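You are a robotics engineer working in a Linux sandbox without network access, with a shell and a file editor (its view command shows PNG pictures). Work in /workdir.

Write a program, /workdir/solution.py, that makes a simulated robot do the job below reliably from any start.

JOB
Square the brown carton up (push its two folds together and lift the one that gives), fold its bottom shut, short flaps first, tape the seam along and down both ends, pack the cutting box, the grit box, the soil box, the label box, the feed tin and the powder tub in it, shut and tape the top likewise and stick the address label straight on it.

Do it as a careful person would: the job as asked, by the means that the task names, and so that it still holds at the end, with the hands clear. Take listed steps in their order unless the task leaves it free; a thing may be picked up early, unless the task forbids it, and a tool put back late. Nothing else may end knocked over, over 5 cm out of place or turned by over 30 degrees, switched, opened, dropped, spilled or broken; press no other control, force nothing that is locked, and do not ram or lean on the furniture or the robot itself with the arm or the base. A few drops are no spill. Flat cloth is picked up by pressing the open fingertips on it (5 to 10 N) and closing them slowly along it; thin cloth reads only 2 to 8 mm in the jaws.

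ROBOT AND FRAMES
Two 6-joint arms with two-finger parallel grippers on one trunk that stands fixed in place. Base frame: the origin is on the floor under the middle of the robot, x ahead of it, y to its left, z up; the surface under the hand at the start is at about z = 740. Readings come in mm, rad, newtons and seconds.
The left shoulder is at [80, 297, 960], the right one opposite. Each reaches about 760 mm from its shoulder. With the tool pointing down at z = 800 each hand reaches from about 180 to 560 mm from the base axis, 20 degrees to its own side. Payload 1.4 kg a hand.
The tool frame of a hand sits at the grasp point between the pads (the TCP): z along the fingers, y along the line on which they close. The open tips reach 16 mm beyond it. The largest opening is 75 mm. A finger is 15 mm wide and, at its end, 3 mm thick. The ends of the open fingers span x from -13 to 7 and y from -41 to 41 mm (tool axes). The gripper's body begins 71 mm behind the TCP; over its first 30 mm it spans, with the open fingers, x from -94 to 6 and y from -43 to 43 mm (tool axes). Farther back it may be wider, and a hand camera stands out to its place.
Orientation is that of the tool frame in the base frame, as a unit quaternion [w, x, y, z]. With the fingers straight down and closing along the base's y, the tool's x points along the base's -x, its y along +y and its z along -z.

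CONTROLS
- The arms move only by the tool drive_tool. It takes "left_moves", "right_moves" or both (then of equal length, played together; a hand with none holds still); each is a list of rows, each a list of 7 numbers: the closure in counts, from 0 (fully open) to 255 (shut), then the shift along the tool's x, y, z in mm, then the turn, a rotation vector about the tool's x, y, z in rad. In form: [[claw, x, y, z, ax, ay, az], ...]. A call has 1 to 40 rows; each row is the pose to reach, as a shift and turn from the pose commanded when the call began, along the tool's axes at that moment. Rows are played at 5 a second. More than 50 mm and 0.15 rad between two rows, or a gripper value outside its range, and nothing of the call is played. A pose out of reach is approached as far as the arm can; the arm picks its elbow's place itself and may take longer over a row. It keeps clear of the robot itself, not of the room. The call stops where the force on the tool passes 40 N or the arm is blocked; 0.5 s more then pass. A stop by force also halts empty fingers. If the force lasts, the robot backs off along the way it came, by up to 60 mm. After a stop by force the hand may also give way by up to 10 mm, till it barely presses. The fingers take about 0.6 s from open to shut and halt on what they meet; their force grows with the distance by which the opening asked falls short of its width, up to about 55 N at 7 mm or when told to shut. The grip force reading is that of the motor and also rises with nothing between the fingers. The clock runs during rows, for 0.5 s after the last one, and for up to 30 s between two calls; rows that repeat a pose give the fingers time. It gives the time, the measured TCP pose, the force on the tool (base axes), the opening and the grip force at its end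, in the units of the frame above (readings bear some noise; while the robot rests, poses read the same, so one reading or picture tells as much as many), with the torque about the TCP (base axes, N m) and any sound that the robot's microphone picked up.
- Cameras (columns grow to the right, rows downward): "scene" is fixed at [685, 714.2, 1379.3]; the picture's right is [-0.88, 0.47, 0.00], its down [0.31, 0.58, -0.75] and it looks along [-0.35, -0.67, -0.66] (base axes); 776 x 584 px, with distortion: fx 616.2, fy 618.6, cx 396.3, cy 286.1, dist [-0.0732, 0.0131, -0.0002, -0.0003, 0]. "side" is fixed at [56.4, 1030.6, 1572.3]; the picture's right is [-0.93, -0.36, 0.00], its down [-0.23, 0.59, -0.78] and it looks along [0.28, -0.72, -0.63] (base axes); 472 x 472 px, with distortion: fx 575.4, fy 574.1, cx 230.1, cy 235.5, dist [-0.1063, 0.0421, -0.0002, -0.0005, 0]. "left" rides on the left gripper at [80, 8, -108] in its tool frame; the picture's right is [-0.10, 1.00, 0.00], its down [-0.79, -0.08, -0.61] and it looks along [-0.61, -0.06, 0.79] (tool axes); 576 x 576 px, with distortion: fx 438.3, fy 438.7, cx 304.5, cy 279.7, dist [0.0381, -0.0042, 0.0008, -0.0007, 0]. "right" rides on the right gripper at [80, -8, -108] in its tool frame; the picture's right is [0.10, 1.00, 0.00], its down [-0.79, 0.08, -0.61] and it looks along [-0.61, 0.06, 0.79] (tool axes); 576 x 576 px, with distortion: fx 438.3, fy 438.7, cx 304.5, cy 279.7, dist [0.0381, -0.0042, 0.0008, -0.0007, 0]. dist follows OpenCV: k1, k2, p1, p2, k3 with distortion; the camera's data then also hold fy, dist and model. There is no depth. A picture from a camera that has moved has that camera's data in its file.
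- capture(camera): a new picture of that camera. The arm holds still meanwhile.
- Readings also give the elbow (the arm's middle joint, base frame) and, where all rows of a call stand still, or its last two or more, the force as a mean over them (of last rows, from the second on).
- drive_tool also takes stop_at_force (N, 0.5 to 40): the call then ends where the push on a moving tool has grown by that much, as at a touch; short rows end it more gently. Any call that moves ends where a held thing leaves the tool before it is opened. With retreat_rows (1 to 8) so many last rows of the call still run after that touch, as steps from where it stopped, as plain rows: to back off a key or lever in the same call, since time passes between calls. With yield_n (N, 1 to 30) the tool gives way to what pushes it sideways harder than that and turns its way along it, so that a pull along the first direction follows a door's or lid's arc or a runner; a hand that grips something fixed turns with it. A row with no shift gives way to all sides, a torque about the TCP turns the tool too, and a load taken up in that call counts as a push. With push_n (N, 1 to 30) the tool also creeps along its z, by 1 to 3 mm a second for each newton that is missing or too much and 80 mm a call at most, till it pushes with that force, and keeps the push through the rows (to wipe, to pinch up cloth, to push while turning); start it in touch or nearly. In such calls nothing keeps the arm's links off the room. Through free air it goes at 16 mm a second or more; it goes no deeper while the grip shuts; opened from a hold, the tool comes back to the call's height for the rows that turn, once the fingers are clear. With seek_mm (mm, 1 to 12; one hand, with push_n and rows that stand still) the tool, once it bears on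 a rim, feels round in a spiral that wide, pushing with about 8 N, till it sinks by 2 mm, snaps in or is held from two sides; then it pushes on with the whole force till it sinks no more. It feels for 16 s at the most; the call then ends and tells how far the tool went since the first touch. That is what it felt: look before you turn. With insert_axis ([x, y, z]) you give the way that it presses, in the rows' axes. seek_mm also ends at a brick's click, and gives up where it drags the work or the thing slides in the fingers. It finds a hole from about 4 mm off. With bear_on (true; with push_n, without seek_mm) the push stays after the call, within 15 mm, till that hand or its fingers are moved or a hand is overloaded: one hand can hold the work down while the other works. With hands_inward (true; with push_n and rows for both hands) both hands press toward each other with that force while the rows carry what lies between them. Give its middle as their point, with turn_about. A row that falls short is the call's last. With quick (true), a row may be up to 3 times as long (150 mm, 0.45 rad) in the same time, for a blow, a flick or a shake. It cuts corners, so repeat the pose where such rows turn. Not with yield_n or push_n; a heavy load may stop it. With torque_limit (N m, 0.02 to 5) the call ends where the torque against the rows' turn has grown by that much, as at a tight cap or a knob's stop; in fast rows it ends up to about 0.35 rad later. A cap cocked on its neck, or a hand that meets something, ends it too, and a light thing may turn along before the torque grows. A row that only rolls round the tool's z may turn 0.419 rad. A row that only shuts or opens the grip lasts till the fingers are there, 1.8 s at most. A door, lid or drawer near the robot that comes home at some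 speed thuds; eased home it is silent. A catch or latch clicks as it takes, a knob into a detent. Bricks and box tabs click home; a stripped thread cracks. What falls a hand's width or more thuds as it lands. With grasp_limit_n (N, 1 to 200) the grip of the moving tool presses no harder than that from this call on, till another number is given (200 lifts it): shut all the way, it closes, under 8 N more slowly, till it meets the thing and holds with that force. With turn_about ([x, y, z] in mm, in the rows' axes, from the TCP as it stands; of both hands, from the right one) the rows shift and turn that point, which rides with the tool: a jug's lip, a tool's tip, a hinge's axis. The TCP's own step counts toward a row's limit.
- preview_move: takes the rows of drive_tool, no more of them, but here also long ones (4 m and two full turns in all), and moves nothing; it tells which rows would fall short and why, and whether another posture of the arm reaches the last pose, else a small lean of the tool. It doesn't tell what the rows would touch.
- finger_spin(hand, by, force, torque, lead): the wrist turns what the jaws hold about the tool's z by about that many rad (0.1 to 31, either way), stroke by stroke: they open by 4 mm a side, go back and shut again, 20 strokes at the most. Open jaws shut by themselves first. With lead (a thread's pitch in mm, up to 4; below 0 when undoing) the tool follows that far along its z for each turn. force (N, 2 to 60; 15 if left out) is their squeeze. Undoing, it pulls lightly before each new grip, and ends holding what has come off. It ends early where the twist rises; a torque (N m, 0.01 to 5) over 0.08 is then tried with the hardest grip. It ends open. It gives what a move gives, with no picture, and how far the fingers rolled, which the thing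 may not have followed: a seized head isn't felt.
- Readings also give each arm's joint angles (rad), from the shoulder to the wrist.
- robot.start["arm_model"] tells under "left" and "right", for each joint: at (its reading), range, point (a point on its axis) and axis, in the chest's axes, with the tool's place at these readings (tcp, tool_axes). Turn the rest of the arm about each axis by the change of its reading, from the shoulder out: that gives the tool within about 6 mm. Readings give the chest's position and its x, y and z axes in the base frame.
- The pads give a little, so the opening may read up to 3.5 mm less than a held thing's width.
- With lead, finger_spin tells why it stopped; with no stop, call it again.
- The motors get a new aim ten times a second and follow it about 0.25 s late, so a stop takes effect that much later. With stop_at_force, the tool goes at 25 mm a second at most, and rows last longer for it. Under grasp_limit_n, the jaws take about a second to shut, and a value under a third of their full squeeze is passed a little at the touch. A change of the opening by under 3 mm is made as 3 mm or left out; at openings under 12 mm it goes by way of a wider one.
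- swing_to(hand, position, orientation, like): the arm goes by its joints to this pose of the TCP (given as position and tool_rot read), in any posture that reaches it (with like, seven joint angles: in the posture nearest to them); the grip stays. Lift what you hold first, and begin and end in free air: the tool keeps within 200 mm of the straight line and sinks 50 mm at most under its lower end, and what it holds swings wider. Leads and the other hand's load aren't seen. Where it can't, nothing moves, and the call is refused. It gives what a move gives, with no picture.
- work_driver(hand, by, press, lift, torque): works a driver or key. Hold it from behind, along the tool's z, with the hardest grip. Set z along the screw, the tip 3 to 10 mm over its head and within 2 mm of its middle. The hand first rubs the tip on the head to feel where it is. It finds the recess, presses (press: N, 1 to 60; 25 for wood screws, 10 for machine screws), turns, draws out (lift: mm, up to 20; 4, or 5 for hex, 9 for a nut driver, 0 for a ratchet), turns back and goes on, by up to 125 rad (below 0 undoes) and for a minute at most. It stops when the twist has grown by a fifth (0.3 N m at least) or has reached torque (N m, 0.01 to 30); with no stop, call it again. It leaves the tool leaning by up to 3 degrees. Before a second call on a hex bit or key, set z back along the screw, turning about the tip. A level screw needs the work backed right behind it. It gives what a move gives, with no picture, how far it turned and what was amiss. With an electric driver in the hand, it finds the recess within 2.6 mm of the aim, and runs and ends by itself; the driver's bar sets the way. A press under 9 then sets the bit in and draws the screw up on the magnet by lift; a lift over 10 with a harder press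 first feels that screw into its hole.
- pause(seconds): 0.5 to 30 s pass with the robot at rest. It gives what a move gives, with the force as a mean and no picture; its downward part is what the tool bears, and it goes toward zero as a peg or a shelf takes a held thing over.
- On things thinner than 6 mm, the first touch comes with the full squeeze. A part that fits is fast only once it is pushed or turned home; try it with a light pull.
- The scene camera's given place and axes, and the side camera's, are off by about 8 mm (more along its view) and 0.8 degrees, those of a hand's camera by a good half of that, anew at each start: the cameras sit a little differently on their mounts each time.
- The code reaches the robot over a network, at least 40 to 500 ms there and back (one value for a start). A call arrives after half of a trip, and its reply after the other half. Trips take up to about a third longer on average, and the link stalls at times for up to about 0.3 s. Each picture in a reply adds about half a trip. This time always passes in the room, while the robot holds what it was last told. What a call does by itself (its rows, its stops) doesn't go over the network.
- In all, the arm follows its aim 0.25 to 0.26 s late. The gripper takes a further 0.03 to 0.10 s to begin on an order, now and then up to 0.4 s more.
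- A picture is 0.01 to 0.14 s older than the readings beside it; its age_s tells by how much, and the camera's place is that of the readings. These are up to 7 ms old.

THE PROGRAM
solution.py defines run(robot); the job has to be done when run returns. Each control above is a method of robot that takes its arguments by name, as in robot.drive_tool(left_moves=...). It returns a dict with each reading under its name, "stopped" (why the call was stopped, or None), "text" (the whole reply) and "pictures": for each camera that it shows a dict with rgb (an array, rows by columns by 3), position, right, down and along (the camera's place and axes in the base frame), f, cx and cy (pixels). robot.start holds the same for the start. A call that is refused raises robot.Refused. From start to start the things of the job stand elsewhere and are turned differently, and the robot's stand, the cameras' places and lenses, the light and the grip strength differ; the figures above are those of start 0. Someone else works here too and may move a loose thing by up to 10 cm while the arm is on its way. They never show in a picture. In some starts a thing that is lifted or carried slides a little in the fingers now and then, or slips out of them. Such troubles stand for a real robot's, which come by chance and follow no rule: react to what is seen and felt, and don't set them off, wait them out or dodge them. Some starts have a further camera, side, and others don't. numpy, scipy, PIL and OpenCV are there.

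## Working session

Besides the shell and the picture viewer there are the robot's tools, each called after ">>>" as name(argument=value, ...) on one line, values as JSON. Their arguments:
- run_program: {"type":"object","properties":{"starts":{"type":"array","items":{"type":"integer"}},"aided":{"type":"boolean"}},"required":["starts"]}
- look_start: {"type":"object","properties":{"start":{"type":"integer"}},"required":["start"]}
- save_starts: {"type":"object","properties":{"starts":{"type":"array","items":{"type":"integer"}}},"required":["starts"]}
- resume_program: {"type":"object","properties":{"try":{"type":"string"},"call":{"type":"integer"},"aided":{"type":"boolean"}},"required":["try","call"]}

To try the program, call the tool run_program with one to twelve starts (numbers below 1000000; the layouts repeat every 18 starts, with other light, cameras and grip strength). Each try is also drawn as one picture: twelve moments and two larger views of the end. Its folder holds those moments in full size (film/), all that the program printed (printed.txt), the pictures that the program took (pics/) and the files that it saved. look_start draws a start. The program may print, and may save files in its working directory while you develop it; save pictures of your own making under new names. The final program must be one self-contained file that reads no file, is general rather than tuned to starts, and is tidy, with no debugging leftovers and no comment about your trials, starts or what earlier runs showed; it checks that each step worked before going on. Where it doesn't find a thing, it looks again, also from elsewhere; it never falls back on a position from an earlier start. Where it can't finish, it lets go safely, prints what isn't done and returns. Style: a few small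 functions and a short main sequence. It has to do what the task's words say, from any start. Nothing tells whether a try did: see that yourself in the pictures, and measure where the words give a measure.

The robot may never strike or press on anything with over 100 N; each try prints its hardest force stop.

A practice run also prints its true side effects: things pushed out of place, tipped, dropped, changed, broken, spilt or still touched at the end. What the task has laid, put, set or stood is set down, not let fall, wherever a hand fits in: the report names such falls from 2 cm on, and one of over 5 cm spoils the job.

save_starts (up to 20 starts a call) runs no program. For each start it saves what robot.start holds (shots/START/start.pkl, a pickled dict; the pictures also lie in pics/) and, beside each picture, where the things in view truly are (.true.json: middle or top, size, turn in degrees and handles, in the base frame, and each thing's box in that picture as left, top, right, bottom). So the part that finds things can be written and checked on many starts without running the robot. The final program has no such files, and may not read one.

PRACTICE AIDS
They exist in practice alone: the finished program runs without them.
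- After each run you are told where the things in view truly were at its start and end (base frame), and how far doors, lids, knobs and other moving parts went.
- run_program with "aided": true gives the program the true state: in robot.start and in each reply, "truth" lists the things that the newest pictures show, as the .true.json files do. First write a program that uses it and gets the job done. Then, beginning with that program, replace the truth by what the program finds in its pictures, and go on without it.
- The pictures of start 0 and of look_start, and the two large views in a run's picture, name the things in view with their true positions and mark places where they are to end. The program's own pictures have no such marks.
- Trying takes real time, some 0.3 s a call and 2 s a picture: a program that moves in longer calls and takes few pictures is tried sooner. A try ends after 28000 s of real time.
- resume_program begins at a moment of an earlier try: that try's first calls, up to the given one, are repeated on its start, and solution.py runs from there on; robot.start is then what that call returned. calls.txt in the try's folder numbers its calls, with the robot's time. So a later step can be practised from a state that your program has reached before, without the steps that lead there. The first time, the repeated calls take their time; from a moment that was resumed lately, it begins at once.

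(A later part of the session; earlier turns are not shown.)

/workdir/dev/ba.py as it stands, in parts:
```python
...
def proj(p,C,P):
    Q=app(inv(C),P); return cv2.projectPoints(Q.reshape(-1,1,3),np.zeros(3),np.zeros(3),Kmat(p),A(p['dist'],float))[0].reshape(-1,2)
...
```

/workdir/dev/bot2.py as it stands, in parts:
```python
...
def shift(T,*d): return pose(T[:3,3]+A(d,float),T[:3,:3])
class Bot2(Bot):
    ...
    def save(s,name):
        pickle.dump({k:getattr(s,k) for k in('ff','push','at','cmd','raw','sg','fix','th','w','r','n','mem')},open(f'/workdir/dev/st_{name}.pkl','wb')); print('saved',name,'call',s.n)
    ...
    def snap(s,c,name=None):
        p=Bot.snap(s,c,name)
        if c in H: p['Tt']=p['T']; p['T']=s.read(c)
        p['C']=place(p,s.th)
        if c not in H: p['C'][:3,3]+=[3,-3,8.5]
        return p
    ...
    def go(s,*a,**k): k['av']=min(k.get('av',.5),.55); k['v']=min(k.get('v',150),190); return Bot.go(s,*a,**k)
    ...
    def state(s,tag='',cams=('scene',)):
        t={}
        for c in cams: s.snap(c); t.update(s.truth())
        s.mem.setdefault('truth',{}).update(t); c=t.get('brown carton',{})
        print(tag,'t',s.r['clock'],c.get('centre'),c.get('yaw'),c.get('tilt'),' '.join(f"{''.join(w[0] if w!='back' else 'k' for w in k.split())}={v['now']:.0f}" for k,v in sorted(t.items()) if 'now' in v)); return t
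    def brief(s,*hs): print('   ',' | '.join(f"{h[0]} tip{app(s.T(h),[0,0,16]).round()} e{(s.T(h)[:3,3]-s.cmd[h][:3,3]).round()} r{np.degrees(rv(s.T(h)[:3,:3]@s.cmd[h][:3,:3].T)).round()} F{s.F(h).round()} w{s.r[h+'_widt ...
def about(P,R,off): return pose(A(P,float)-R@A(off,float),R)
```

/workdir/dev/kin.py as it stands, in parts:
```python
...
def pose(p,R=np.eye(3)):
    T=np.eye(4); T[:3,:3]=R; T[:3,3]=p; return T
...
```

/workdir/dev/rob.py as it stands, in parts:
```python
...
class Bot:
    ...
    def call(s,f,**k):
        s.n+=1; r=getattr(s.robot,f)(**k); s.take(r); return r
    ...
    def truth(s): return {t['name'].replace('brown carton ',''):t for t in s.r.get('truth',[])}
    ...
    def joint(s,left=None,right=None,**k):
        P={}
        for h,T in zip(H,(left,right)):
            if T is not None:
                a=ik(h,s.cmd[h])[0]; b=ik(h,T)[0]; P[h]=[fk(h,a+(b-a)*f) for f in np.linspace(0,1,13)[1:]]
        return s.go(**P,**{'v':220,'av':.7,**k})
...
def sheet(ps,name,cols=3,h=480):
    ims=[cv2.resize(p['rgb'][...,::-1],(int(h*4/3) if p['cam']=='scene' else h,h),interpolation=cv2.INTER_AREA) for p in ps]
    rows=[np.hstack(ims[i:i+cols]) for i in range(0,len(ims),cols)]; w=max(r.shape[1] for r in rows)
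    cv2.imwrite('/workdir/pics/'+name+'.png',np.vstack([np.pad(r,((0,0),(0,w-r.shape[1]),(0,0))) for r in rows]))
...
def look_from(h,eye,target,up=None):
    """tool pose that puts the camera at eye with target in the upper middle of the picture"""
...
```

>>> resume_program(try="017_start0", call=47, aided=true)

```text
start 0: the program ran to its end; ended at 100 s after 35 calls; force stops 2, the hardest at 40 N; side effects: none; picture: runs/019_start0/film.png
truly, at the start (base frame, mm): brown carton middle [429.0, 21.0, 742.0], turned -90.0 degrees; cutting box middle [272.0, 385.0, 760.0], turned 95.0 degrees; brown carton inside top [384.0, 21.0, 828.0], turned -90.0 degrees; grit box middle [316.0, 240.0, 759.0], turned 174.0 degrees; soil box middle [412.0, 363.0, 760.0], turned -18.0 degrees; label box middle [443.0, 209.0, 752.0], turned 26.0 degrees; feed tin middle [526.0, 367.0, 759.0], turned 14.0 degrees; powder tub middle [561.0, 184.0, 760.0], turned 93.0 degrees; address label middle [611.0, -191.0, 815.0], turned -98.0 degrees; brown carton front bottom flap middle [335.0, 22.0, 742.0], turned to 0.0 degrees (shut 90.0, open 0.0); brown carton left bottom flap middle [339.0, 57.0, 749.0], turned to 0.0 degrees (shut 90.0, open 0.0); brown carton back bottom flap middle [334.0, -148.0, 752.0], turned to 0.0 degrees (shut 90.0, open 0.0); brown carton left wall middle [429.0, 56.0, 749.0], turned to 2.0 degrees (shut 90.0, open 0.0); brown carton back wall middle [428.0, -149.0, 752.0], turned to 178.0 degrees (shut 90.0, open 0.0); brown carton left top flap middle [519.0, 56.0, 749.0], turned to 0.0 degrees (shut 90.0, open 0.0); brown carton front top flap middle [523.0, 21.0, 742.0], turned to 0.0 degrees (shut 90.0, open 0.0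)
truly, at the end (base frame, mm): brown carton middle [410.0, 83.0, 742.0], turned -90.0 degrees; cutting box middle [272.0, 385.0, 760.0], turned 95.0 degrees; brown carton inside top [365.0, 83.0, 828.0], turned -90.0 degrees; grit box middle [316.0, 240.0, 759.0], turned 174.0 degrees; soil box middle [412.0, 363.0, 760.0], turned -18.0 degrees; label box middle [444.0, 226.0, 752.0], turned 7.0 degrees; feed tin middle [526.0, 367.0, 759.0], turned 14.0 degrees; powder tub middle [568.0, 198.0, 760.0], turned 82.0 degrees; address label middle [611.0, -191.0, 815.0], turned -98.0 degrees; brown carton left wall middle [410.0, 124.0, 775.0], turned to 20.4 degrees (shut 90.0, open 0.0); brown carton left bottom flap middle [320.0, 124.0, 775.0], turned to 0.2 degrees (shut 90.0, open 0.0); green tape gun middle [395.0, -446.0, 769.0], turned 19.0 degrees; brown carton left top flap middle [500.0, 124.0, 775.0], turned to 0.2 degrees (shut 90.0, open 0.0); brown carton front bottom flap middle [316.0, 83.0, 742.0], turned to 0.0 degrees (shut 90.0, open 0.0); brown carton right wall middle [409.0, -118.0, 772.0], turned to 20.4 degrees (shut 90.0, open 0.0); brown carton front top flap middle [503.0, 83.0, 742.0], turned to 0.0 degrees (shut 90.0, open 0.0)
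truly, parts that move: brown carton front bottom flap turns from 90 (shut) to 0 (open) degrees: 0 at the start, 0 to 0.1 on the way, 0 at the end; brown carton left bottom flap turns from 90 (shut) to 0 (open) degrees: 0 at the start, 0 to 0.2 on the way, 0.2 at the end; brown carton back bottom flap turns from 90 (shut) to 0 (open) degrees: 0 at the start, 0 to 0 on the way, 0 at the end; brown carton left wall turns from 90 (shut) to 0 (open) degrees: 2 at the start, 2 to 108.6 on the way, 20.4 at the end; brown carton back wall turns from 90 (shut) to 0 (open) degrees: 178 at the start, 71.4 to 178 on the way, 159.6 at the end; brown carton left top flap turns from 90 (shut) to 0 (open) degrees: 0 at the start, 0 to 0.2 on the way, 0.2 at the end; brown carton front top flap turns from 90 (shut) to 0 (open) degrees: 0 at the start, 0 to 0 on the way, 0 at the end; brown carton right wall turns from 90 (shut) to 0 (open) degrees: 83 at the start, 20.4 to 108.6 on the way, 20.4 at the end
```

```bash
cd /workdir/dev; cat log.txt; rm log.txt
```

```text
 t 50.1 [419.0, -98.0, 743.0] -93.0 1 kw=71 fbf=0 lbf=0 ltf=0 lw=109 rbf=-0 rtf=-0 rw=109
left off t 55.1 [412.0, 44.0, 742.0] -91.0 0 kbf=0 ktf=0 kw=140 lw=40 rbf=0 rtf=0 rw=40
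110 t 56.5 [412.0, 44.0, 742.0] -91.0 0 kbf=0 ktf=0 kw=140 lw=40 rbf=0 rtf=0 rw=40
    r tip[ 414. -176.  885.] e[ -2. -10. -14.] r[-4.  1. -0.] F[ 1. -0.  0.] w0
120 t 58.0 [412.0, 44.0, 742.0] -91.0 0 kbf=0 ktf=0 kw=140 lw=40 rbf=0 rtf=0 rw=40
    r tip[ 414. -150.  869.] e[ -4. -11. -18.] r[-5.  1. -1.] F[-4. -0.  0.] w0
130 t 59.6 [412.0, 46.0, 742.0] -91.0 0 kbf=0 ktf=0 kw=142 lw=38 rbf=0 rtf=0 rw=38
    r tip[ 417. -129.  856.] e[ -1. -14. -14.] r[-5.  1. -1.] F[-0.  0.  1.] w0
140 t 61.1 [411.0, 67.0, 742.0] -91.0 0 kbf=0 ktf=0 kw=150 lw=30 rbf=0 rtf=0 rw=30
    r tip[ 418. -110.  835.] e[ -1. -16. -13.] r[-5.  1. -1.] F[ 0. -1.  2.] w0
150 t 62.7 [410.0, 83.0, 742.0] -90.0 0 kbf=0 ktf=0 kw=160 lw=20 rbf=0 rtf=0 rw=20
    r tip[419. -93. 810.] e[ -2. -16. -14.] r[-5.  1. -2.] F[ 0. -0.  2.] w0
saved d call 61
140 t 64.4 [410.0, 83.0, 742.0] -90.0 0 kbf=0 ktf=0 kw=160 lw=20 rbf=0 rtf=0 rw=20
    r tip[420. -98. 845.] e[ 1. -5. -4.] r[-2. -0. -1.] F[ 2.  0. -2.] w0
130 t 65.9 [410.0, 83.0, 742.0] -90.0 0 kbf=0 ktf=0 kw=160 lw=20 rbf=0 rtf=0 rw=20
    r tip[ 420. -119.  866.] e[ 2. -5. -4.] r[-2.  0. -1.] F[-1.  1. -2.] w0
120 t 67.5 [410.0, 83.0, 742.0] -90.0 0 kbf=0 ktf=0 kw=160 lw=20 rbf=0 rtf=0 rw=20
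    r tip[ 418. -143.  884.] e[ 1. -5. -3.] r[-2. -0. -0.] F[ 0.  1. -2.] w0
110 t 69.0 [410.0, 83.0, 742.0] -90.0 0 kbf=0 ktf=0 kw=160 lw=20 rbf=0 rtf=0 rw=20
    r tip[ 417. -170.  897.] e[ 1. -5. -2.] r[-2. -0. -0.] F[-2. -1. -1.] w0
100 t 70.7 [410.0, 83.0, 742.0] -90.0 0 kbf=0 ktf=0 kw=160 lw=20 rbf=0 rtf=0 rw=20
    r tip[ 415. -199.  905.] e[ 1. -5. -2.] r[-2. -1. -0.] F[-2.  0. -2.] w0
90 t 72.3 [410.0, 83.0, 742.0] -90.0 0 kbf=0 ktf=0 kw=160 lw=20 rbf=0 rtf=0 rw=20
    r tip[ 413. -227.  908.] e[ 0. -4. -2.] r[-2. -1.  0.] F[-3.  1. -0.] w0
80 t 73.9 [410.0, 83.0, 742.0] -90.0 0 kbf=0 kw=160 lbf=0 lw=20 rbf=0 rtf=0 rw=20
    r tip[ 411. -253.  907.] e[-0. -1. -1.] r[-1. -1.  0.] F[-3.  2.  0.] w0
70 t 75.4 [410.0, 83.0, 742.0] -90.0 0 kw=160 lbf=0 ltf=0 lw=20 rbf=0 rw=20
    r tip[ 411. -281.  901.] e[ 1. -0.  1.] r[-1. -1.  0.] F[-2.  1.  0.] w0
free t 78.7 [410.0, 83.0, 742.0] -90.0 0 fbf=0 ftf=0 lbf=0 ltf=0 lw=20 rw=20
    l tip[402. 251. 934.] e[2. 1. 0.] r[-0. -0. -0.] F[ 1. -0. -2.] w0 | r tip[ 411. -312.  959.] e[ 1. -1.  9.] r[-0. -1.  0.] F[-1.  2. -1.] w0
free t 99.5 [410.0, 83.0, 742.0] -90.0 0 fbf=0 ftf=0 lbf=0 ltf=0 lw=20 rw=20
```

View /workdir/pics/a.png

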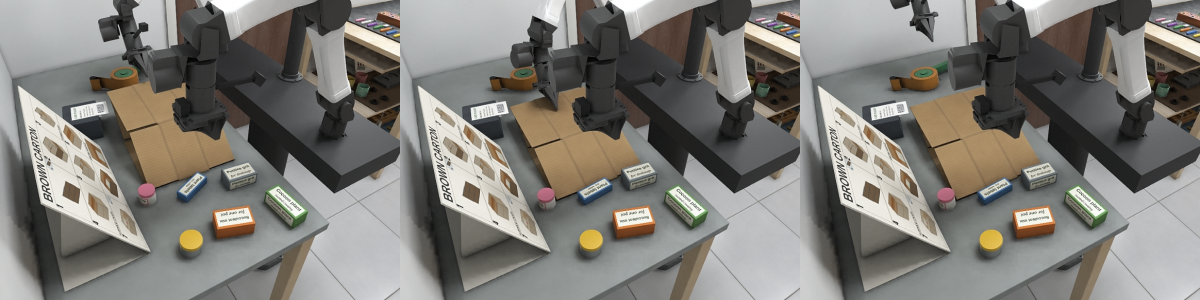

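```bash
cd /workdir/dev; cat > exp.py <<'E'
from bot2 import *
Z=A([0,0,1.])
def run(robot):
    b=Bot2(robot,state='b'); o=[6,0,16]; ol=[-1,-3,16]; RR=Rz(-90)@DOWN
    t=b.state(); c=t['brown carton']; u=Rz(c['yaw'])[:,0]; a=A(c['centre'])-120*u; a[2]=743.5
    def e(th): return np.cos(np.radians(th))*u+np.sin(np.radians(th))*Z
    def arc(ths,F=5,T=0,hold=1):
        for th in ths:
            b.push={'right':-F*e(th)+T*e(th+90)}
            b.go(right=about(a+240*u+170*e(th),Rx(35)@RR,o),v=50,hold=hold); t=b.state(th); b.brief('right')
            if abs(t['right wall' if 'right wall' in t else 'left wall']['now']-th)>30: return 1
    arc([85,90],14,2)
    L=b.cmd['left']
    for d in (5,10,20,60): b.go(left=shift(L,0,d,5),v=30); b.state('left off'); b.brief('right')
    b.go(left=[shift(L,0,80,80),pose([400,300,950],DOWN)]); b.state('left off'); b.save('c')
    if arc([100,110,120,130,140,150],8,3): return
    b.save('d')
    arc([140,130,120,110,100,90,80,70],F=4)
    b.push={'right':0*Z}; b.go(right=shift(b.cmd['right'],0,0,10),v=10); b.go(right=shift(b.cmd['right'],0,-30,40),v=60); b.state('free'); b.brief()
    b.call('pause',seconds=20); b.state('free')
    sheet([b.log[i] for i in (1,12,-1)],'a',3,300)
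E
rm -f log.txt
```

```text
(no output)
```

>>> resume_program(try="017_start0", call=43, aided=true)

```text
start 0: the program ran to its end; ended at 61 s after 19 calls; force stops 0; side effects: pk carton right is still touched; picture: runs/020_start0/film.png
truly, at the start (base frame, mm): brown carton middle [429.0, 21.0, 742.0], turned -90.0 degrees; cutting box middle [272.0, 385.0, 760.0], turned 95.0 degrees; brown carton inside top [384.0, 21.0, 828.0], turned -90.0 degrees; grit box middle [316.0, 240.0, 759.0], turned 174.0 degrees; soil box middle [412.0, 363.0, 760.0], turned -18.0 degrees; label box middle [443.0, 209.0, 752.0], turned 26.0 degrees; feed tin middle [526.0, 367.0, 759.0], turned 14.0 degrees; powder tub middle [561.0, 184.0, 760.0], turned 93.0 degrees; address label middle [611.0, -191.0, 815.0], turned -98.0 degrees; brown carton front bottom flap middle [335.0, 22.0, 742.0], turned to 0.0 degrees (shut 90.0, open 0.0); brown carton left bottom flap middle [339.0, 57.0, 749.0], turned to 0.0 degrees (shut 90.0, open 0.0); brown carton back bottom flap middle [334.0, -148.0, 752.0], turned to 0.0 degrees (shut 90.0, open 0.0); brown carton left wall middle [429.0, 56.0, 749.0], turned to 2.0 degrees (shut 90.0, open 0.0); brown carton back wall middle [428.0, -149.0, 752.0], turned to 178.0 degrees (shut 90.0, open 0.0); brown carton left top flap middle [519.0, 56.0, 749.0], turned to 0.0 degrees (shut 90.0, open 0.0); brown carton front top flap middle [523.0, 21.0, 742.0], turned to 0.0 degrees (shut 90.0, open 0.0)
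truly, at the end (base frame, mm): brown carton middle [421.0, 15.0, 742.0], turned -95.0 degrees; cutting box middle [272.0, 385.0, 760.0], turned 95.0 degrees; brown carton inside top [376.0, 19.0, 828.0], turned -95.0 degrees; grit box middle [316.0, 240.0, 759.0], turned 174.0 degrees; soil box middle [412.0, 363.0, 760.0], turned -18.0 degrees; label box middle [444.0, 210.0, 752.0], turned 26.0 degrees; feed tin middle [526.0, 367.0, 759.0], turned 14.0 degrees; powder tub middle [561.0, 184.0, 760.0], turned 93.0 degrees; address label middle [611.0, -191.0, 815.0], turned -98.0 degrees; brown carton right wall middle [408.0, -137.0, 822.0], turned to 69.1 degrees (shut 90.0, open 0.0); brown carton right bottom flap middle [318.0, -129.0, 822.0], turned to -0.0 degrees (shut 90.0, open 0.0); brown carton right top flap middle [497.0, -144.0, 822.0], turned to -0.0 degrees (shut 90.0, open 0.0); brown carton back wall middle [416.0, -46.0, 904.0], turned to 110.9 degrees (shut 90.0, open 0.0); brown carton back bottom flap middle [322.0, -38.0, 904.0], turned to 0.0 degrees (shut 90.0, open 0.0); brown carton back top flap middle [509.0, -54.0, 904.0], turned to 0.2 degrees (shut 90.0, open 0.0); brown carton left bottom flap middle [339.0, 114.0, 824.0], turned to 0.0 degrees (shut 90.0, open 0.0)
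truly, parts that move: brown carton front bottom flap turns from 90 (shut) to 0 (open) degrees: 0 at the start, 0 to 0.1 on the way, 0 at the end; brown carton left bottom flap turns from 90 (shut) to 0 (open) degrees: 0 at the start, 0 to 0 on the way, 0 at the end; brown carton back bottom flap turns from 90 (shut) to 0 (open) degrees: 0 at the start, 0 to 0 on the way, 0 at the end; brown carton left wall turns from 90 (shut) to 0 (open) degrees: 2 at the start, 2 to 93.2 on the way, 92.7 at the end; brown carton back wall turns from 90 (shut) to 0 (open) degrees: 178 at the start, 76.3 to 178 on the way, 110.9 at the end; brown carton left top flap turns from 90 (shut) to 0 (open) degrees: 0 at the start, 0 to 0 on the way, 0 at the end; brown carton front top flap turns from 90 (shut) to 0 (open) degrees: 0 at the start, 0 to 0 on the way, 0 at the end; brown carton right wall turns from 90 (shut) to 0 (open) degrees: 83 at the start, 69.1 to 103.7 on the way, 69.1 at the end
```

```bash
cd /workdir/dev; cat log.txt; rm log.txt
```

```text
 t 46.5 [416.0, -85.0, 743.0] -92.0 1 kw=97 fbf=0 lbf=0 ltf=0 lw=83 rbf=-0 rtf=-0 rw=83
85 t 48.1 [416.0, -85.0, 743.0] -92.0 1 kw=93 fbf=0 lbf=0 ltf=0 lw=87 rbf=-0 rtf=-0 rw=87
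    r tip[ 413. -223.  909.] e[1. 1. 0.] r[-0. -1. -0.] F[ 2. -3. 14.] w0
90 t 49.6 [416.0, -85.0, 743.0] -92.0 1 kw=87 fbf=0 lbf=0 ltf=0 lw=93 rbf=-0 rtf=-0 rw=93
    r tip[ 413. -207.  910.] e[ 1.  3. -1.] r[-0. -1.  0.] F[-0. -0. 13.] w0
left off t 50.7 [416.0, -85.0, 742.0] -92.0 0 kw=87 fbf=0 lbf=0 ltf=0 lw=93 rbf=-0 rtf=-0 rw=93
    r tip[ 413. -206.  910.] e[ 1.  3. -1.] r[ 0. -1.  0.] F[ 1. -1. 14.] w0
left off t 51.7 [416.0, -85.0, 742.0] -92.0 0 kbf=0 kw=87 lbf=0 ltf=0 lw=93 rbf=-0 rtf=-0 rw=93
    r tip[ 413. -206.  910.] e[ 1.  3. -1.] r[ 0. -1.  0.] F[ 1. -2. 12.] w0
left off t 52.8 [416.0, -85.0, 742.0] -92.0 0 kbf=0 kw=87 lbf=0 ltf=0 lw=93 rbf=-0 rtf=-0 rw=93
    r tip[ 413. -206.  910.] e[ 1.  3. -1.] r[ 0. -1.  0.] F[ 1. -1. 13.] w0
left off t 54.9 [416.0, -85.0, 742.0] -92.0 0 kbf=0 kw=87 lbf=0 ltf=0 lw=93 rbf=-0 rtf=-0 rw=93
    r tip[ 413. -206.  910.] e[ 1.  4. -0.] r[ 0. -1.  0.] F[ 1. -1. 14.] w0
left off t 57.7 [416.0, -85.0, 742.0] -92.0 0 kbf=0 ktf=0 kw=87 fbf=0 ftf=0 rbf=-0 rtf=-0 rw=93
saved c call 58
100 t 59.2 [416.0, -85.0, 742.0] -92.0 0 kbf=0 ktf=0 kw=76 fbf=0 ftf=0 rbf=-0 rtf=-0 rw=104
    r tip[ 414. -175.  905.] e[ 1.  5. -3.] r[ 1. -0.  0.] F[1. 0. 5.] w0
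110 t 60.8 [421.0, 13.0, 742.0] -95.0 0 kbf=0 ktf=0 kw=110 lbf=0 rbf=-0 rtf=-0 rw=70
    r tip[ 405. -166.  870.] e[ -9. -13. -29.] r[-6.  3. -0.] F[-0. -0.  1.] w0
```

```bash
cd /workdir/dev; cat > exp.py <<'E'
from bot2 import *
Z=A([0,0,1.])
def run(robot):
    b=Bot2(robot,state='c'); o=[6,0,16]; ol=[-1,-3,16]; RR=Rz(-90)@DOWN
    t=b.state(); c=t['brown carton']; u=Rz(c['yaw'])[:,0]; a=A(c['centre'])-120*u; a[2]=743.5
    def e(th): return np.cos(np.radians(th))*u+np.sin(np.radians(th))*Z
    def arc(ths,F=5,T=0,hold=1):
        for th in ths:
            b.push={'right':-F*e(th)+T*e(th+90)}
            b.go(right=about(a+240*u+170*e(th),Rx(35)@RR,o),v=20,hold=hold); t=b.state(th); b.brief('right')
            if abs(t['right wall' if 'right wall' in t else 'left wall']['now']-th)>20: return 1
    if arc(range(94,125,4),14,1): return
    if arc(range(126,152,6),10,3): return
    b.save('d')
    arc([140,130,120,110,100,90,80,70],F=4)
    b.push={'right':0*Z}; b.go(right=shift(b.cmd['right'],0,0,10),v=10); b.go(right=shift(b.cmd['right'],0,-30,40),v=60); b.state('free'); b.brief()
    b.call('pause',seconds=20); b.state('free')
E
rm -f log.txt
```

```text
(no output)
```

>>> resume_program(try="020_start0", call=58, aided=true)

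```text
start 0: the program ran to its end; ended at 63 s after 7 calls; force stops 0; side effects: pk carton right is still touched; picture: runs/021_start0/film.png
truly, at the start (base frame, mm): brown carton middle [429.0, 21.0, 742.0], turned -90.0 degrees; cutting box middle [272.0, 385.0, 760.0], turned 95.0 degrees; brown carton inside top [384.0, 21.0, 828.0], turned -90.0 degrees; grit box middle [316.0, 240.0, 759.0], turned 174.0 degrees; soil box middle [412.0, 363.0, 760.0], turned -18.0 degrees; label box middle [443.0, 209.0, 752.0], turned 26.0 degrees; feed tin middle [526.0, 367.0, 759.0], turned 14.0 degrees; powder tub middle [561.0, 184.0, 760.0], turned 93.0 degrees; address label middle [611.0, -191.0, 815.0], turned -98.0 degrees; brown carton front bottom flap middle [335.0, 22.0, 742.0], turned to 0.0 degrees (shut 90.0, open 0.0); brown carton left bottom flap middle [339.0, 57.0, 749.0], turned to 0.0 degrees (shut 90.0, open 0.0); brown carton back bottom flap middle [334.0, -148.0, 752.0], turned to 0.0 degrees (shut 90.0, open 0.0); brown carton left wall middle [429.0, 56.0, 749.0], turned to 2.0 degrees (shut 90.0, open 0.0); brown carton back wall middle [428.0, -149.0, 752.0], turned to 178.0 degrees (shut 90.0, open 0.0); brown carton left top flap middle [519.0, 56.0, 749.0], turned to 0.0 degrees (shut 90.0, open 0.0); brown carton front top flap middle [523.0, 21.0, 742.0], turned to 0.0 degrees (shut 90.0, open 0.0)
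truly, at the end (base frame, mm): brown carton middle [418.0, -21.0, 742.0], turned -94.0 degrees; cutting box middle [272.0, 385.0, 760.0], turned 95.0 degrees; grit box middle [316.0, 240.0, 759.0], turned 174.0 degrees; soil box middle [412.0, 363.0, 760.0], turned -18.0 degrees; label box middle [444.0, 210.0, 752.0], turned 26.0 degrees; feed tin middle [526.0, 367.0, 759.0], turned 14.0 degrees; powder tub middle [561.0, 184.0, 760.0], turned 93.0 degrees; address label middle [611.0, -191.0, 815.0], turned -98.0 degrees; brown carton right wall middle [406.0, -176.0, 821.0], turned to 66.7 degrees (shut 90.0, open 0.0); brown carton right bottom flap middle [317.0, -169.0, 821.0], turned to -0.0 degrees (shut 90.0, open 0.0); brown carton right top flap middle [496.0, -182.0, 821.0], turned to -0.0 degrees (shut 90.0, open 0.0); brown carton back wall middle [413.0, -88.0, 902.0], turned to 113.3 degrees (shut 90.0, open 0.0); brown carton back bottom flap middle [319.0, -81.0, 902.0], turned to 0.0 degrees (shut 90.0, open 0.0); brown carton back top flap middle [507.0, -95.0, 902.0], turned to 0.2 degrees (shut 90.0, open 0.0); brown carton front bottom flap middle [325.0, -14.0, 742.0], turned to 0.1 degrees (shut 90.0, open 0.0); brown carton front top flap middle [512.0, -28.0, 742.0], turned to 0.0 degrees (shut 90.0, open 0.0)
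truly, parts that move: brown carton front bottom flap turns from 90 (shut) to 0 (open) degrees: 0 at the start, 0 to 0.1 on the way, 0.1 at the end; brown carton left bottom flap turns from 90 (shut) to 0 (open) degrees: 0 at the start, 0 to 0 on the way, 0 at the end; brown carton back bottom flap turns from 90 (shut) to 0 (open) degrees: 0 at the start, 0 to 0 on the way, 0 at the end; brown carton left wall turns from 90 (shut) to 0 (open) degrees: 2 at the start, 2 to 93.2 on the way, 92.7 at the end; brown carton back wall turns from 90 (shut) to 0 (open) degrees: 178 at the start, 80.6 to 178 on the way, 113.3 at the end; brown carton left top flap turns from 90 (shut) to 0 (open) degrees: 0 at the start, 0 to 0 on the way, 0 at the end; brown carton front top flap turns from 90 (shut) to 0 (open) degrees: 0 at the start, 0 to 0 on the way, 0 at the end; brown carton right wall turns from 90 (shut) to 0 (open) degrees: 83 at the start, 66.7 to 99.4 on the way, 66.7 at the end
```

```bash
cd /workdir/dev; cat log.txt; rm log.txt
```

```text
 t 57.8 [416.0, -85.0, 742.0] -92.0 0 kbf=0 ktf=0 kw=87 fbf=0 ftf=0 rbf=-0 rtf=-0 rw=93
94 t 59.6 [416.0, -85.0, 742.0] -92.0 0 kbf=0 ktf=0 kw=84 fbf=0 ftf=0 rbf=-0 rtf=-0 rw=96
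    r tip[ 414. -196.  909.] e[ 1.  2. -1.] r[ 0. -0.  0.] F[ 2.  0. 14.] w0
98 t 61.1 [416.0, -85.0, 742.0] -92.0 0 kbf=0 ktf=0 kw=81 fbf=0 ftf=0 rbf=-0 rtf=-0 rw=99
    r tip[ 414. -187.  908.] e[ 1. -1. -1.] r[ 0. -0. -0.] F[ 2.  0. 13.] w0
102 t 62.7 [418.0, -21.0, 742.0] -94.0 0 kbf=0 ktf=0 kw=113 fbf=0 ftf=0 rbf=-0 rtf=-0 rw=67
    r tip[ 402. -203.  859.] e[-10. -26. -46.] r[-11.   4.   0.] F[2. 0. 0.] w0
```

```bash
cd /workdir/dev; cat > exp.py <<'E'
from bot2 import *
Z=A([0,0,1.])
def run(robot):
    b=Bot2(robot,state='c'); o=[0,0,16]
    t=b.state(); c=t['brown carton']; u=Rz(c['yaw'])[:,0]; a=A(c['centre'])-120*u; a[2]=743.5
    def e(th): return np.cos(np.radians(th))*u+np.sin(np.radians(th))*Z
    RL=Rx(-15)@DOWN
    def P(th): return a+80*u+170*e(th)+5*Z
    b.go(left=[about(P(93)+40*Z-100*u,RL,o),about(P(93)+30*Z,RL,o)]); b.go(left=about(P(93),RL,o),v=30); b.push={'left':-10*Z,'right':-5*Z}; b.go(left=b.cmd['left'],right=b.cmd['right'],hold=3)
    b.push['right']=0*Z; b.go(right=b.cmd['right'],hold=2); b.go(right=shift(b.cmd['right'],0,-80,40)); b.state('held'); b.brief(); b.save('held')
    def arc(ths,F=5,T=0,hold=1):
        for th in ths:
            b.push={'left':-F*(e(th)+Z)/2+T*e(th+90)}
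            b.go(left=about(P(th),RL,o),v=40,hold=hold); t=b.state(th); b.brief('left')
            if abs(t['right wall' if 'right wall' in t else 'left wall']['now']-th)>20: return 1
    if arc(range(98,125,6),10,1): return
    if arc(range(130,152,10),6,1): return
    b.save('d')
    arc([140,130,120,110,100,90,80,70],F=3)
    b.push={'left':0*Z}; b.go(left=shift(b.cmd['left'],0,0,10),v=10); b.go(left=shift(b.cmd['left'],0,0,40),v=60); b.state('free'); b.brief()
    b.call('pause',seconds=20); b.state('free')
E
rm -f log.txt
```

```text
(no output)
```

>>> resume_program(try="020_start0", call=58, aided=true)

```text
start 0: the program ran to its end; ended at 118 s after 44 calls; force stops 0; side effects: none; picture: runs/022_start0/film.png
truly, at the start (base frame, mm): brown carton middle [429.0, 21.0, 742.0], turned -90.0 degrees; cutting box middle [272.0, 385.0, 760.0], turned 95.0 degrees; brown carton inside top [384.0, 21.0, 828.0], turned -90.0 degrees; grit box middle [316.0, 240.0, 759.0], turned 174.0 degrees; soil box middle [412.0, 363.0, 760.0], turned -18.0 degrees; label box middle [443.0, 209.0, 752.0], turned 26.0 degrees; feed tin middle [526.0, 367.0, 759.0], turned 14.0 degrees; powder tub middle [561.0, 184.0, 760.0], turned 93.0 degrees; address label middle [611.0, -191.0, 815.0], turned -98.0 degrees; brown carton front bottom flap middle [335.0, 22.0, 742.0], turned to 0.0 degrees (shut 90.0, open 0.0); brown carton left bottom flap middle [339.0, 57.0, 749.0], turned to 0.0 degrees (shut 90.0, open 0.0); brown carton back bottom flap middle [334.0, -148.0, 752.0], turned to 0.0 degrees (shut 90.0, open 0.0); brown carton left wall middle [429.0, 56.0, 749.0], turned to 2.0 degrees (shut 90.0, open 0.0); brown carton back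 wall middle [428.0, -149.0, 752.0], turned to 178.0 degrees (shut 90.0, open 0.0); brown carton left top flap middle [519.0, 56.0, 749.0], turned to 0.0 degrees (shut 90.0, open 0.0); brown carton front top flap middle [523.0, 21.0, 742.0], turned to 0.0 degrees (shut 90.0, open 0.0)
truly, at the end (base frame, mm): brown carton middle [406.0, -123.0, 742.0], turned -93.0 degrees; cutting box middle [272.0, 385.0, 760.0], turned 95.0 degrees; grit box middle [316.0, 240.0, 759.0], turned 174.0 degrees; soil box middle [412.0, 363.0, 760.0], turned -18.0 degrees; label box middle [444.0, 210.0, 752.0], turned 26.0 degrees; feed tin middle [526.0, 367.0, 759.0], turned 14.0 degrees; powder tub middle [561.0, 184.0, 760.0], turned 93.0 degrees; address label middle [611.0, -191.0, 815.0], turned -98.0 degrees; brown carton back wall middle [404.0, -170.0, 909.0], turned to 105.9 degrees (shut 90.0, open 0.0); brown carton back bottom flap middle [310.0, -165.0, 909.0], turned to 0.0 degrees (shut 90.0, open 0.0); brown carton right wall middle [398.0, -268.0, 825.0], turned to 74.1 degrees (shut 90.0, open 0.0); brown carton left wall middle [412.0, -25.0, 826.0], turned to 74.1 degrees (shut 90.0, open 0.0); brown carton left bottom flap middle [322.0, -20.0, 826.0], turned to 0.0 degrees (shut 90.0, open 0.0); brown carton back top flap middle [497.0, -175.0, 909.0], turned to 0.2 degrees (shut 90.0, open 0.0); brown carton right top flap middle [488.0, -273.0, 825.0], turned to -0.0 degrees (shut 90.0, open 0.0); brown carton right bottom flap middle [308.0, -263.0, 825.0], turned to -0.0 degrees (shut 90.0, open 0.0)
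truly, parts that move: brown carton front bottom flap turns from 90 (shut) to 0 (open) degrees: 0 at the start, 0 to 0 on the way, 0 at the end; brown carton left bottom flap turns from 90 (shut) to 0 (open) degrees: 0 at the start, 0 to 0 on the way, 0 at the end; brown carton back bottom flap turns from 90 (shut) to 0 (open) degrees: 0 at the start, 0 to 0 on the way, 0 at the end; brown carton left wall turns from 90 (shut) to 0 (open) degrees: 2 at the start, 2 to 135 on the way, 74.1 at the end; brown carton back wall turns from 90 (shut) to 0 (open) degrees: 178 at the start, 45 to 178 on the way, 105.9 at the end; brown carton left top flap turns from 90 (shut) to 0 (open) degrees: 0 at the start, 0 to 0 on the way, 0 at the end; brown carton front top flap turns from 90 (shut) to 0 (open) degrees: 0 at the start, 0 to 0 on the way, 0 at the end; brown carton right wall turns from 90 (shut) to 0 (open) degrees: 92.7 at the start, 74.1 to 135 on the way, 74.1 at the end
```

```bash
cd /workdir/dev; cat log.txt; rm log.txt
```

```text
 t 57.8 [416.0, -85.0, 742.0] -92.0 0 kbf=0 ktf=0 kw=87 fbf=0 rbf=-0 rtf=-0 rw=93
REACH left [417.7 -32.  963.7] [-35.7  62.9  13.8  94.5 -12.1 -36.7] -0.11
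held t 66.7 [416.0, -85.0, 742.0] -92.0 0 kbf=0 ktf=0 kw=87 lbf=0 ltf=0 lw=93 rw=93
    l tip[419. -36. 916.] e[ 1.  0. -2.] r[ 0.  0. -0.] F[ 3. -3. 11.] w0 | r tip[ 413. -290.  948.] e[ 1. -0. -1.] r[-1. -0.  0.] F[-4.  3. -2.] w0
saved held call 65
98 t 68.1 [416.0, -85.0, 742.0] -92.0 0 kbf=0 ktf=0 kw=82 lbf=0 ltf=0 lw=98 rw=98
    l tip[420. -20. 915.] e[ 2.  1. -2.] r[0. 0. 0.] F[ 3. -3. 11.] w0
104 t 69.6 [416.0, -85.0, 742.0] -92.0 0 kbf=0 ktf=0 kw=74 lbf=0 ltf=0 lw=106 rw=106
    l tip[420.   1. 910.] e[ 1.  5. -3.] r[1. 1. 0.] F[ 2. -0. 10.] w0
110 t 71.2 [416.0, -85.0, 742.0] -92.0 0 kbf=0 ktf=0 kw=66 lbf=0 ltf=0 lw=114 rw=114
    l tip[420.  22. 903.] e[ 0.  9. -6.] r[2. 1. 0.] F[ 3.  1. 10.] w0
116 t 72.7 [412.0, -100.0, 742.0] -92.0 0 kbf=0 ktf=0 kw=53 lbf=0 ltf=0 lw=127 rbf=-0 rw=127
    l tip[416.  42. 883.] e[ -3.  12. -18.] r[3. 2. 0.] F[2. 1. 4.] w0
122 t 74.3 [409.0, -113.0, 745.0] -92.0 1 kbf=0 ktf=0 kw=45 lbf=0 ltf=0 lw=135 rtf=-0 rw=135
    l tip[414.  52. 868.] e[ -6.   6. -25.] r[3. 2. 0.] F[ 2. -1.  2.] w0
130 t 75.8 [409.0, -112.0, 759.0] -92.0 8 kbf=0 ktf=0 kw=45 lbf=0 ltf=0 lw=135 rtf=-0 rw=135
    l tip[414.  67. 861.] e[ -7.   2. -18.] r[ 2.  3. -0.] F[ 1. -0.  1.] w0
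140 t 77.7 [408.0, -106.0, 784.0] -93.0 21 kbf=0 ktf=0 kw=45 lbf=0 ltf=0 lw=135 rtf=-0 rw=135
    l tip[415.  88. 845.] e[ -6.   3. -12.] r[ 1.  2. -0.] F[2. 0. 2.] w0
150 t 79.4 [408.0, -103.0, 808.0] -93.0 34 kbf=0 ktf=0 kw=45 lbf=0 ltf=0 lw=135 rtf=-0 rw=135
    l tip[416. 100. 824.] e[-6. -2. -9.] r[ 0.  1. -0.] F[-3.  1.  3.] w0
saved d call 81
140 t 81.1 [407.0, -120.0, 771.0] -93.0 14 kbf=0 ktf=0 kw=46 lbf=0 ltf=0 lw=134 rtf=-0 rw=134
    l tip[420.  82. 851.] e[-1. -3. -7.] r[-0.  1. -0.] F[-1.  1. -0.] w0
130 t 82.9 [407.0, -124.0, 742.0] -93.0 0 kbf=0 ktf=0 kw=47 lbf=0 ltf=0 lw=133 rtf=-0 rw=133
    l tip[420.  62. 873.] e[-1. -2. -6.] r[ 0.  1. -0.] F[-6.  3. -2.] w0
120 t 84.7 [407.0, -124.0, 742.0] -93.0 0 kbf=0 ktf=0 kw=57 lbf=0 ltf=0 lw=123 rtf=-0 rw=123
    l tip[419.  39. 891.] e[-1. -1. -5.] r[ 0.  1. -0.] F[-3.  2.  1.] w0
110 t 86.6 [407.0, -124.0, 742.0] -93.0 0 kbf=0 ktf=0 kw=67 lbf=0 ltf=0 lw=113 rtf=-0 rw=113
    l tip[418.  14. 904.] e[-1.  1. -4.] r[ 0.  1. -0.] F[-6.  4. -1.] w0
100 t 88.4 [407.0, -124.0, 742.0] -93.0 0 kbf=0 ktf=0 kw=76 lbf=0 ltf=0 lw=104 rtf=-0 rw=104
    l tip[418. -13. 913.] e[-1.  3. -3.] r[ 0.  1. -0.] F[-4.  3.  1.] w0
90 t 90.2 [407.0, -124.0, 742.0] -93.0 0 kbf=0 ktf=0 kw=87 lbf=0 ltf=0 lw=93 rtf=-0 rw=93
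    l tip[416. -44. 917.] e[-1.  1. -1.] r[0. 0. 0.] F[-7.  6. -1.] w0
REACH left [416.4 -70.4 931.4] [-39.3  67.1  13.8  89.5 -11.6 -40.2] -0.1
80 t 91.9 [407.0, -124.0, 742.0] -93.0 0 kbf=0 ktf=0 kw=98 lbf=0 ltf=0 lw=82 rtf=-0 rw=82
    l tip[415. -75. 916.] e[-1. -1.  0.] r[-0.  0. -0.] F[-2.  2.  2.] w0
REACH left [415.4 -99.  923.7] [-41.7  68.6  13.8  87.6 -11.1 -42.7] -0.23
70 t 93.7 [407.0, -124.0, 742.0] -93.0 0 kbf=0 ktf=0 kw=106 lbf=0 ltf=0 lw=74 rtf=-0 rw=74
    l tip[413. -99. 911.] e[-2.  4.  3.] r[-2. -1.  1.] F[-0. -1.  4.] w0
REACH left [415.4 -99.  933.7] [-41.7  67.6  13.8  88.6 -11.1 -42.7] -0.27
REACH left [415.4 -99.  973.7] [-41.7  63.8  13.8  92.3 -11.1 -42.7] -0.43
free t 96.8 [406.0, -123.0, 742.0] -93.0 0 kbf=0 ktf=0 kw=106 lbf=0 lw=74 rbf=-0 rtf=-0 rw=74
    l tip[393. -83. 945.] e[-23.  20. -14.] r[-0. -0.  0.] F[ 3. -2.  0.] w0 | r tip[ 414. -292.  949.] e[ 2. -1. -1.] r[-1. -0.  0.] F[-1.  1. -2.] w0
free t 117.6 [406.0, -123.0, 742.0] -93.0 0 kbf=0 ktf=0 kw=106 lbf=0 lw=74 rbf=-0 rtf=-0 rw=74
```

```bash
cd /workdir/dev; python3 - <<'E'
from bot2 import *
D=pickle.load(open('shape.pkl','rb'))
L=D[0] if isinstance(D,tuple) else D
print(type(D),len(L))
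for i,p in enumerate(L): print(i,p['cam'],A(p['position']),A(p['along']))
sheet(L,'a',5,280)
E
```

```text
<class 'list'> 11
0 left [ 330.7  262.7 1009.9] [-0.  -1.   0.2]
1 left [ 331.5  262.3 1010. ] [-0.  -1.   0.2]
2 left [ 331.4  262.2 1009.9] [-0.  -1.   0.2]
3 left [ 331.3  262.2 1009.8] [-0.  -1.   0.2]
4 left [ 331.2  262.2 1009.7] [-0.  -1.   0.2]
5 right [ 400.3 -441.3 1000.6] [ 0.1  0.2 -1. ]
6 right [ 379.8 -330.5  926.2] [ 0.6 -0.5 -0.6]
7 right [ 497.3 -417.2  946.1] [ 0.  -0.2 -1. ]
8 right [ 439.2 -540.8  922.8] [ 0.4  0.7 -0.6]
9 right [ 379.8 -199.7  927.2] [ 0.9  0.1 -0.4]
10 right [ 477.7   76.8 1013.1] [ 0.7 -0.2 -0.7]
```

View /workdir/pics/a.png

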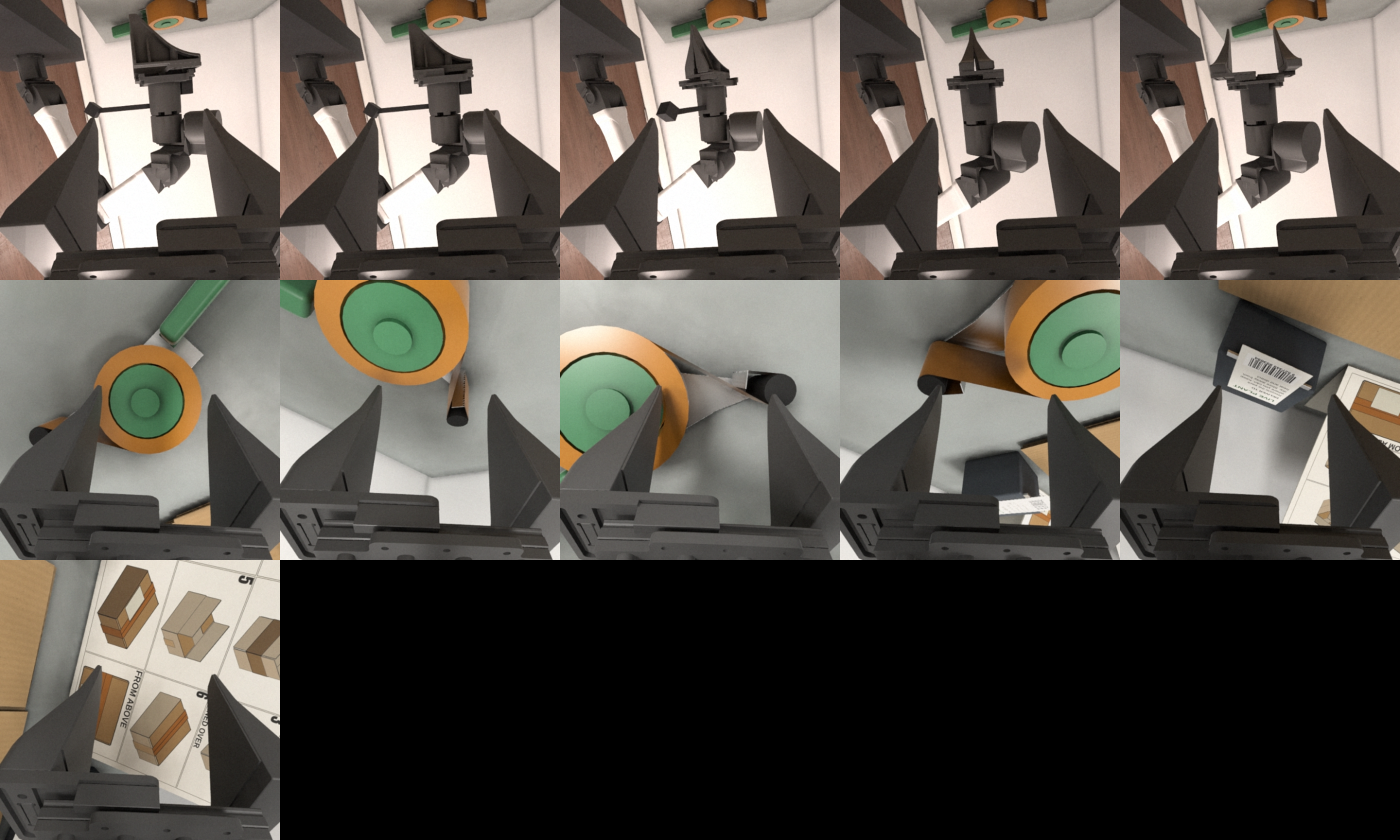

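```bash
cd /workdir/dev; cat >> bot2.py <<'E'
def plan_view(p,z,x0,x1,y0,y1,k=3,C=None):
    """picture of the plane at height z: x upward, y leftward, k px per mm"""
    X,Y=np.meshgrid(np.arange(x1,x0,-1/k),np.arange(y1,y0,-1/k),indexing='ij'); P=np.c_[X.ravel(),Y.ravel(),np.full(X.size,z)]
    uv=proj(p,p['C'] if C is None else C,P).reshape(*X.shape,2).astype(np.float32); im=cv2.remap(p['rgb'][...,::-1],uv[...,0],uv[...,1],cv2.INTER_CUBIC)
    return im
def grid(im,x0,x1,y0,y1,k=3,st=20):
    im=im.copy()
    for x in range(int(np.ceil(x0/st))*st,x1,st):
        cv2.putText(im,str(x),(2,int((x1-x)*k)),0,.35,(0,0,255))
        for y in range(int(np.ceil(y0/st))*st,y1,st): cv2.drawMarker(im,(int((y1-y)*k),int((x1-x)*k)),(0,255,255),0,3)
    for y in range(int(np.ceil(y0/st))*st,y1,st): cv2.putText(im,str(y),(int((y1-y)*k)-12,10),0,.35,(0,0,255))
    return im
E
cat > exp.py <<'E'
from bot2 import *
def run(robot):
    b=Bot2(robot); h='right'
    for eye,tg in [([400,-440,1090],[420,-440,770]),([470,-420,960],[530,-410,770]),([490,-330,900],[535,-405,770]),([470,-500,900],[535,-405,770]),([330,-480,980],[320,-490,770]),([330,-340,900],[340,-480,770]),([420,-320,860],[535,-405,770])]:
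        T=look_from(h,A(eye,float),tg); b.joint(right=T); b.snap(h); print(b.truth().get('green tape gun'))
    pickle.dump(b.log,open('/workdir/dev/gun.pkl','wb'))
    sheet(b.log,'a',4,400)
E
rm -f log.txt
```

```text
(no output)
```

>>> run_program(starts=[0], aided=true)

```text
start 0: the program ran to its end; ended at 26 s after 16 calls; force stops 0; side effects: none; picture: runs/023_start0/film.png
truly, at the start (base frame, mm): brown carton middle [429.0, 21.0, 742.0], turned -90.0 degrees; cutting box middle [272.0, 385.0, 760.0], turned 95.0 degrees; brown carton inside top [384.0, 21.0, 828.0], turned -90.0 degrees; grit box middle [316.0, 240.0, 759.0], turned 174.0 degrees; soil box middle [412.0, 363.0, 760.0], turned -18.0 degrees; label box middle [443.0, 209.0, 752.0], turned 26.0 degrees; feed tin middle [526.0, 367.0, 759.0], turned 14.0 degrees; powder tub middle [561.0, 184.0, 760.0], turned 93.0 degrees; address label middle [611.0, -191.0, 815.0], turned -98.0 degrees; brown carton front bottom flap middle [335.0, 22.0, 742.0], turned to 0.0 degrees (shut 90.0, open 0.0); brown carton left bottom flap middle [339.0, 57.0, 749.0], turned to 0.0 degrees (shut 90.0, open 0.0); brown carton back bottom flap middle [334.0, -148.0, 752.0], turned to 0.0 degrees (shut 90.0, open 0.0); brown carton left wall middle [429.0, 56.0, 749.0], turned to 2.0 degrees (shut 90.0, open 0.0); brown carton back wall middle [428.0, -149.0, 752.0], turned to 178.0 degrees (shut 90.0, open 0.0); brown carton left top flap middle [519.0, 56.0, 749.0], turned to 0.0 degrees (shut 90.0, open 0.0); brown carton front top flap middle [523.0, 21.0, 742.0], turned to 0.0 degrees (shut 90.0, open 0.0)
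truly, at the end (base frame, mm): brown carton middle [429.0, 21.0, 742.0], turned -90.0 degrees; cutting box middle [272.0, 385.0, 760.0], turned 95.0 degrees; brown carton inside top [384.0, 21.0, 828.0], turned -90.0 degrees; grit box middle [316.0, 240.0, 759.0], turned 174.0 degrees; soil box middle [412.0, 363.0, 760.0], turned -18.0 degrees; label box middle [443.0, 209.0, 752.0], turned 26.0 degrees; feed tin middle [526.0, 367.0, 759.0], turned 14.0 degrees; powder tub middle [561.0, 184.0, 760.0], turned 93.0 degrees; address label middle [611.0, -191.0, 815.0], turned -98.0 degrees; green tape gun middle [395.0, -446.0, 769.0], turned 19.0 degrees; label feeder middle [637.0, -194.0, 777.0], turned -98.0 degrees; brown carton back top flap middle [522.0, -149.0, 752.0], turned to 0.0 degrees (shut 90.0, open 0.0); brown carton back wall middle [428.0, -149.0, 752.0], turned to 178.0 degrees (shut 90.0, open 0.0); brown carton left bottom flap middle [339.0, 57.0, 749.0], turned to 0.0 degrees (shut 90.0, open 0.0); brown carton back bottom flap middle [334.0, -148.0, 752.0], turned to 0.0 degrees (shut 90.0, open 0.0); brown carton left wall middle [429.0, 56.0, 749.0], turned to 2.0 degrees (shut 90.0, open 0.0)
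truly, parts that move: brown carton front bottom flap turns from 90 (shut) to 0 (open) degrees: 0 at the start, 0 to 0 on the way, 0 at the end; brown carton left bottom flap turns from 90 (shut) to 0 (open) degrees: 0 at the start, 0 to 0 on the way, 0 at the end; brown carton back bottom flap turns from 90 (shut) to 0 (open) degrees: 0 at the start, 0 to 0 on the way, 0 at the end; brown carton left wall turns from 90 (shut) to 0 (open) degrees: 2 at the start, 2 to 2 on the way, 2 at the end; brown carton back wall turns from 90 (shut) to 0 (open) degrees: 178 at the start, 178 to 178 on the way, 178 at the end; brown carton left top flap turns from 90 (shut) to 0 (open) degrees: 0 at the start, 0 to 0 on the way, 0 at the end; brown carton front top flap turns from 90 (shut) to 0 (open) degrees: 0 at the start, 0 to 0 on the way, 0 at the end; brown carton right wall turns from 90 (shut) to 0 (open) degrees: 2 at the start, 2 to 2 on the way, 2 at the end
```

```bash
cd /workdir/dev; cat log.txt; rm log.txt
```

```text
{'name': 'green tape gun', 'centre': [395.0, -446.0, 769.0], 'size': [307.0, 125.0, 58.0], 'yaw': 19.0, 'tilt': 0, 'foot_top_z': [740.0, 798.0], 'handles': [[312.0, -494.0, 769.0]]}
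{'name': 'green tape gun', 'centre': [395.0, -446.0, 769.0], 'size': [307.0, 125.0, 58.0], 'yaw': 19.0, 'tilt': 0, 'foot_top_z': [740.0, 798.0], 'handles': [[312.0, -494.0, 769.0]]}
{'name': 'green tape gun', 'centre': [395.0, -446.0, 769.0], 'size': [307.0, 125.0, 58.0], 'yaw': 19.0, 'tilt': 0, 'foot_top_z': [740.0, 798.0], 'handles': [[312.0, -494.0, 769.0]]}
{'name': 'green tape gun', 'centre': [395.0, -446.0, 769.0], 'size': [307.0, 125.0, 58.0], 'yaw': 19.0, 'tilt': 0, 'foot_top_z': [740.0, 798.0], 'handles': [[312.0, -494.0, 769.0]]}
{'name': 'green tape gun', 'centre': [395.0, -446.0, 769.0], 'size': [307.0, 125.0, 58.0], 'yaw': 19.0, 'tilt': 0, 'foot_top_z': [740.0, 798.0], 'handles': [[312.0, -494.0, 769.0]]}
{'name': 'green tape gun', 'centre': [395.0, -446.0, 769.0], 'size': [307.0, 125.0, 58.0], 'yaw': 19.0, 'tilt': 0, 'foot_top_z': [740.0, 798.0], 'handles': [[312.0, -494.0, 769.0]]}
{'name': 'green tape gun', 'centre': [395.0, -446.0, 769.0], 'size': [307.0, 125.0, 58.0], 'yaw': 19.0, 'tilt': 0, 'foot_top_z': [740.0, 798.0], 'handles': [[312.0, -494.0, 769.0]]}
```

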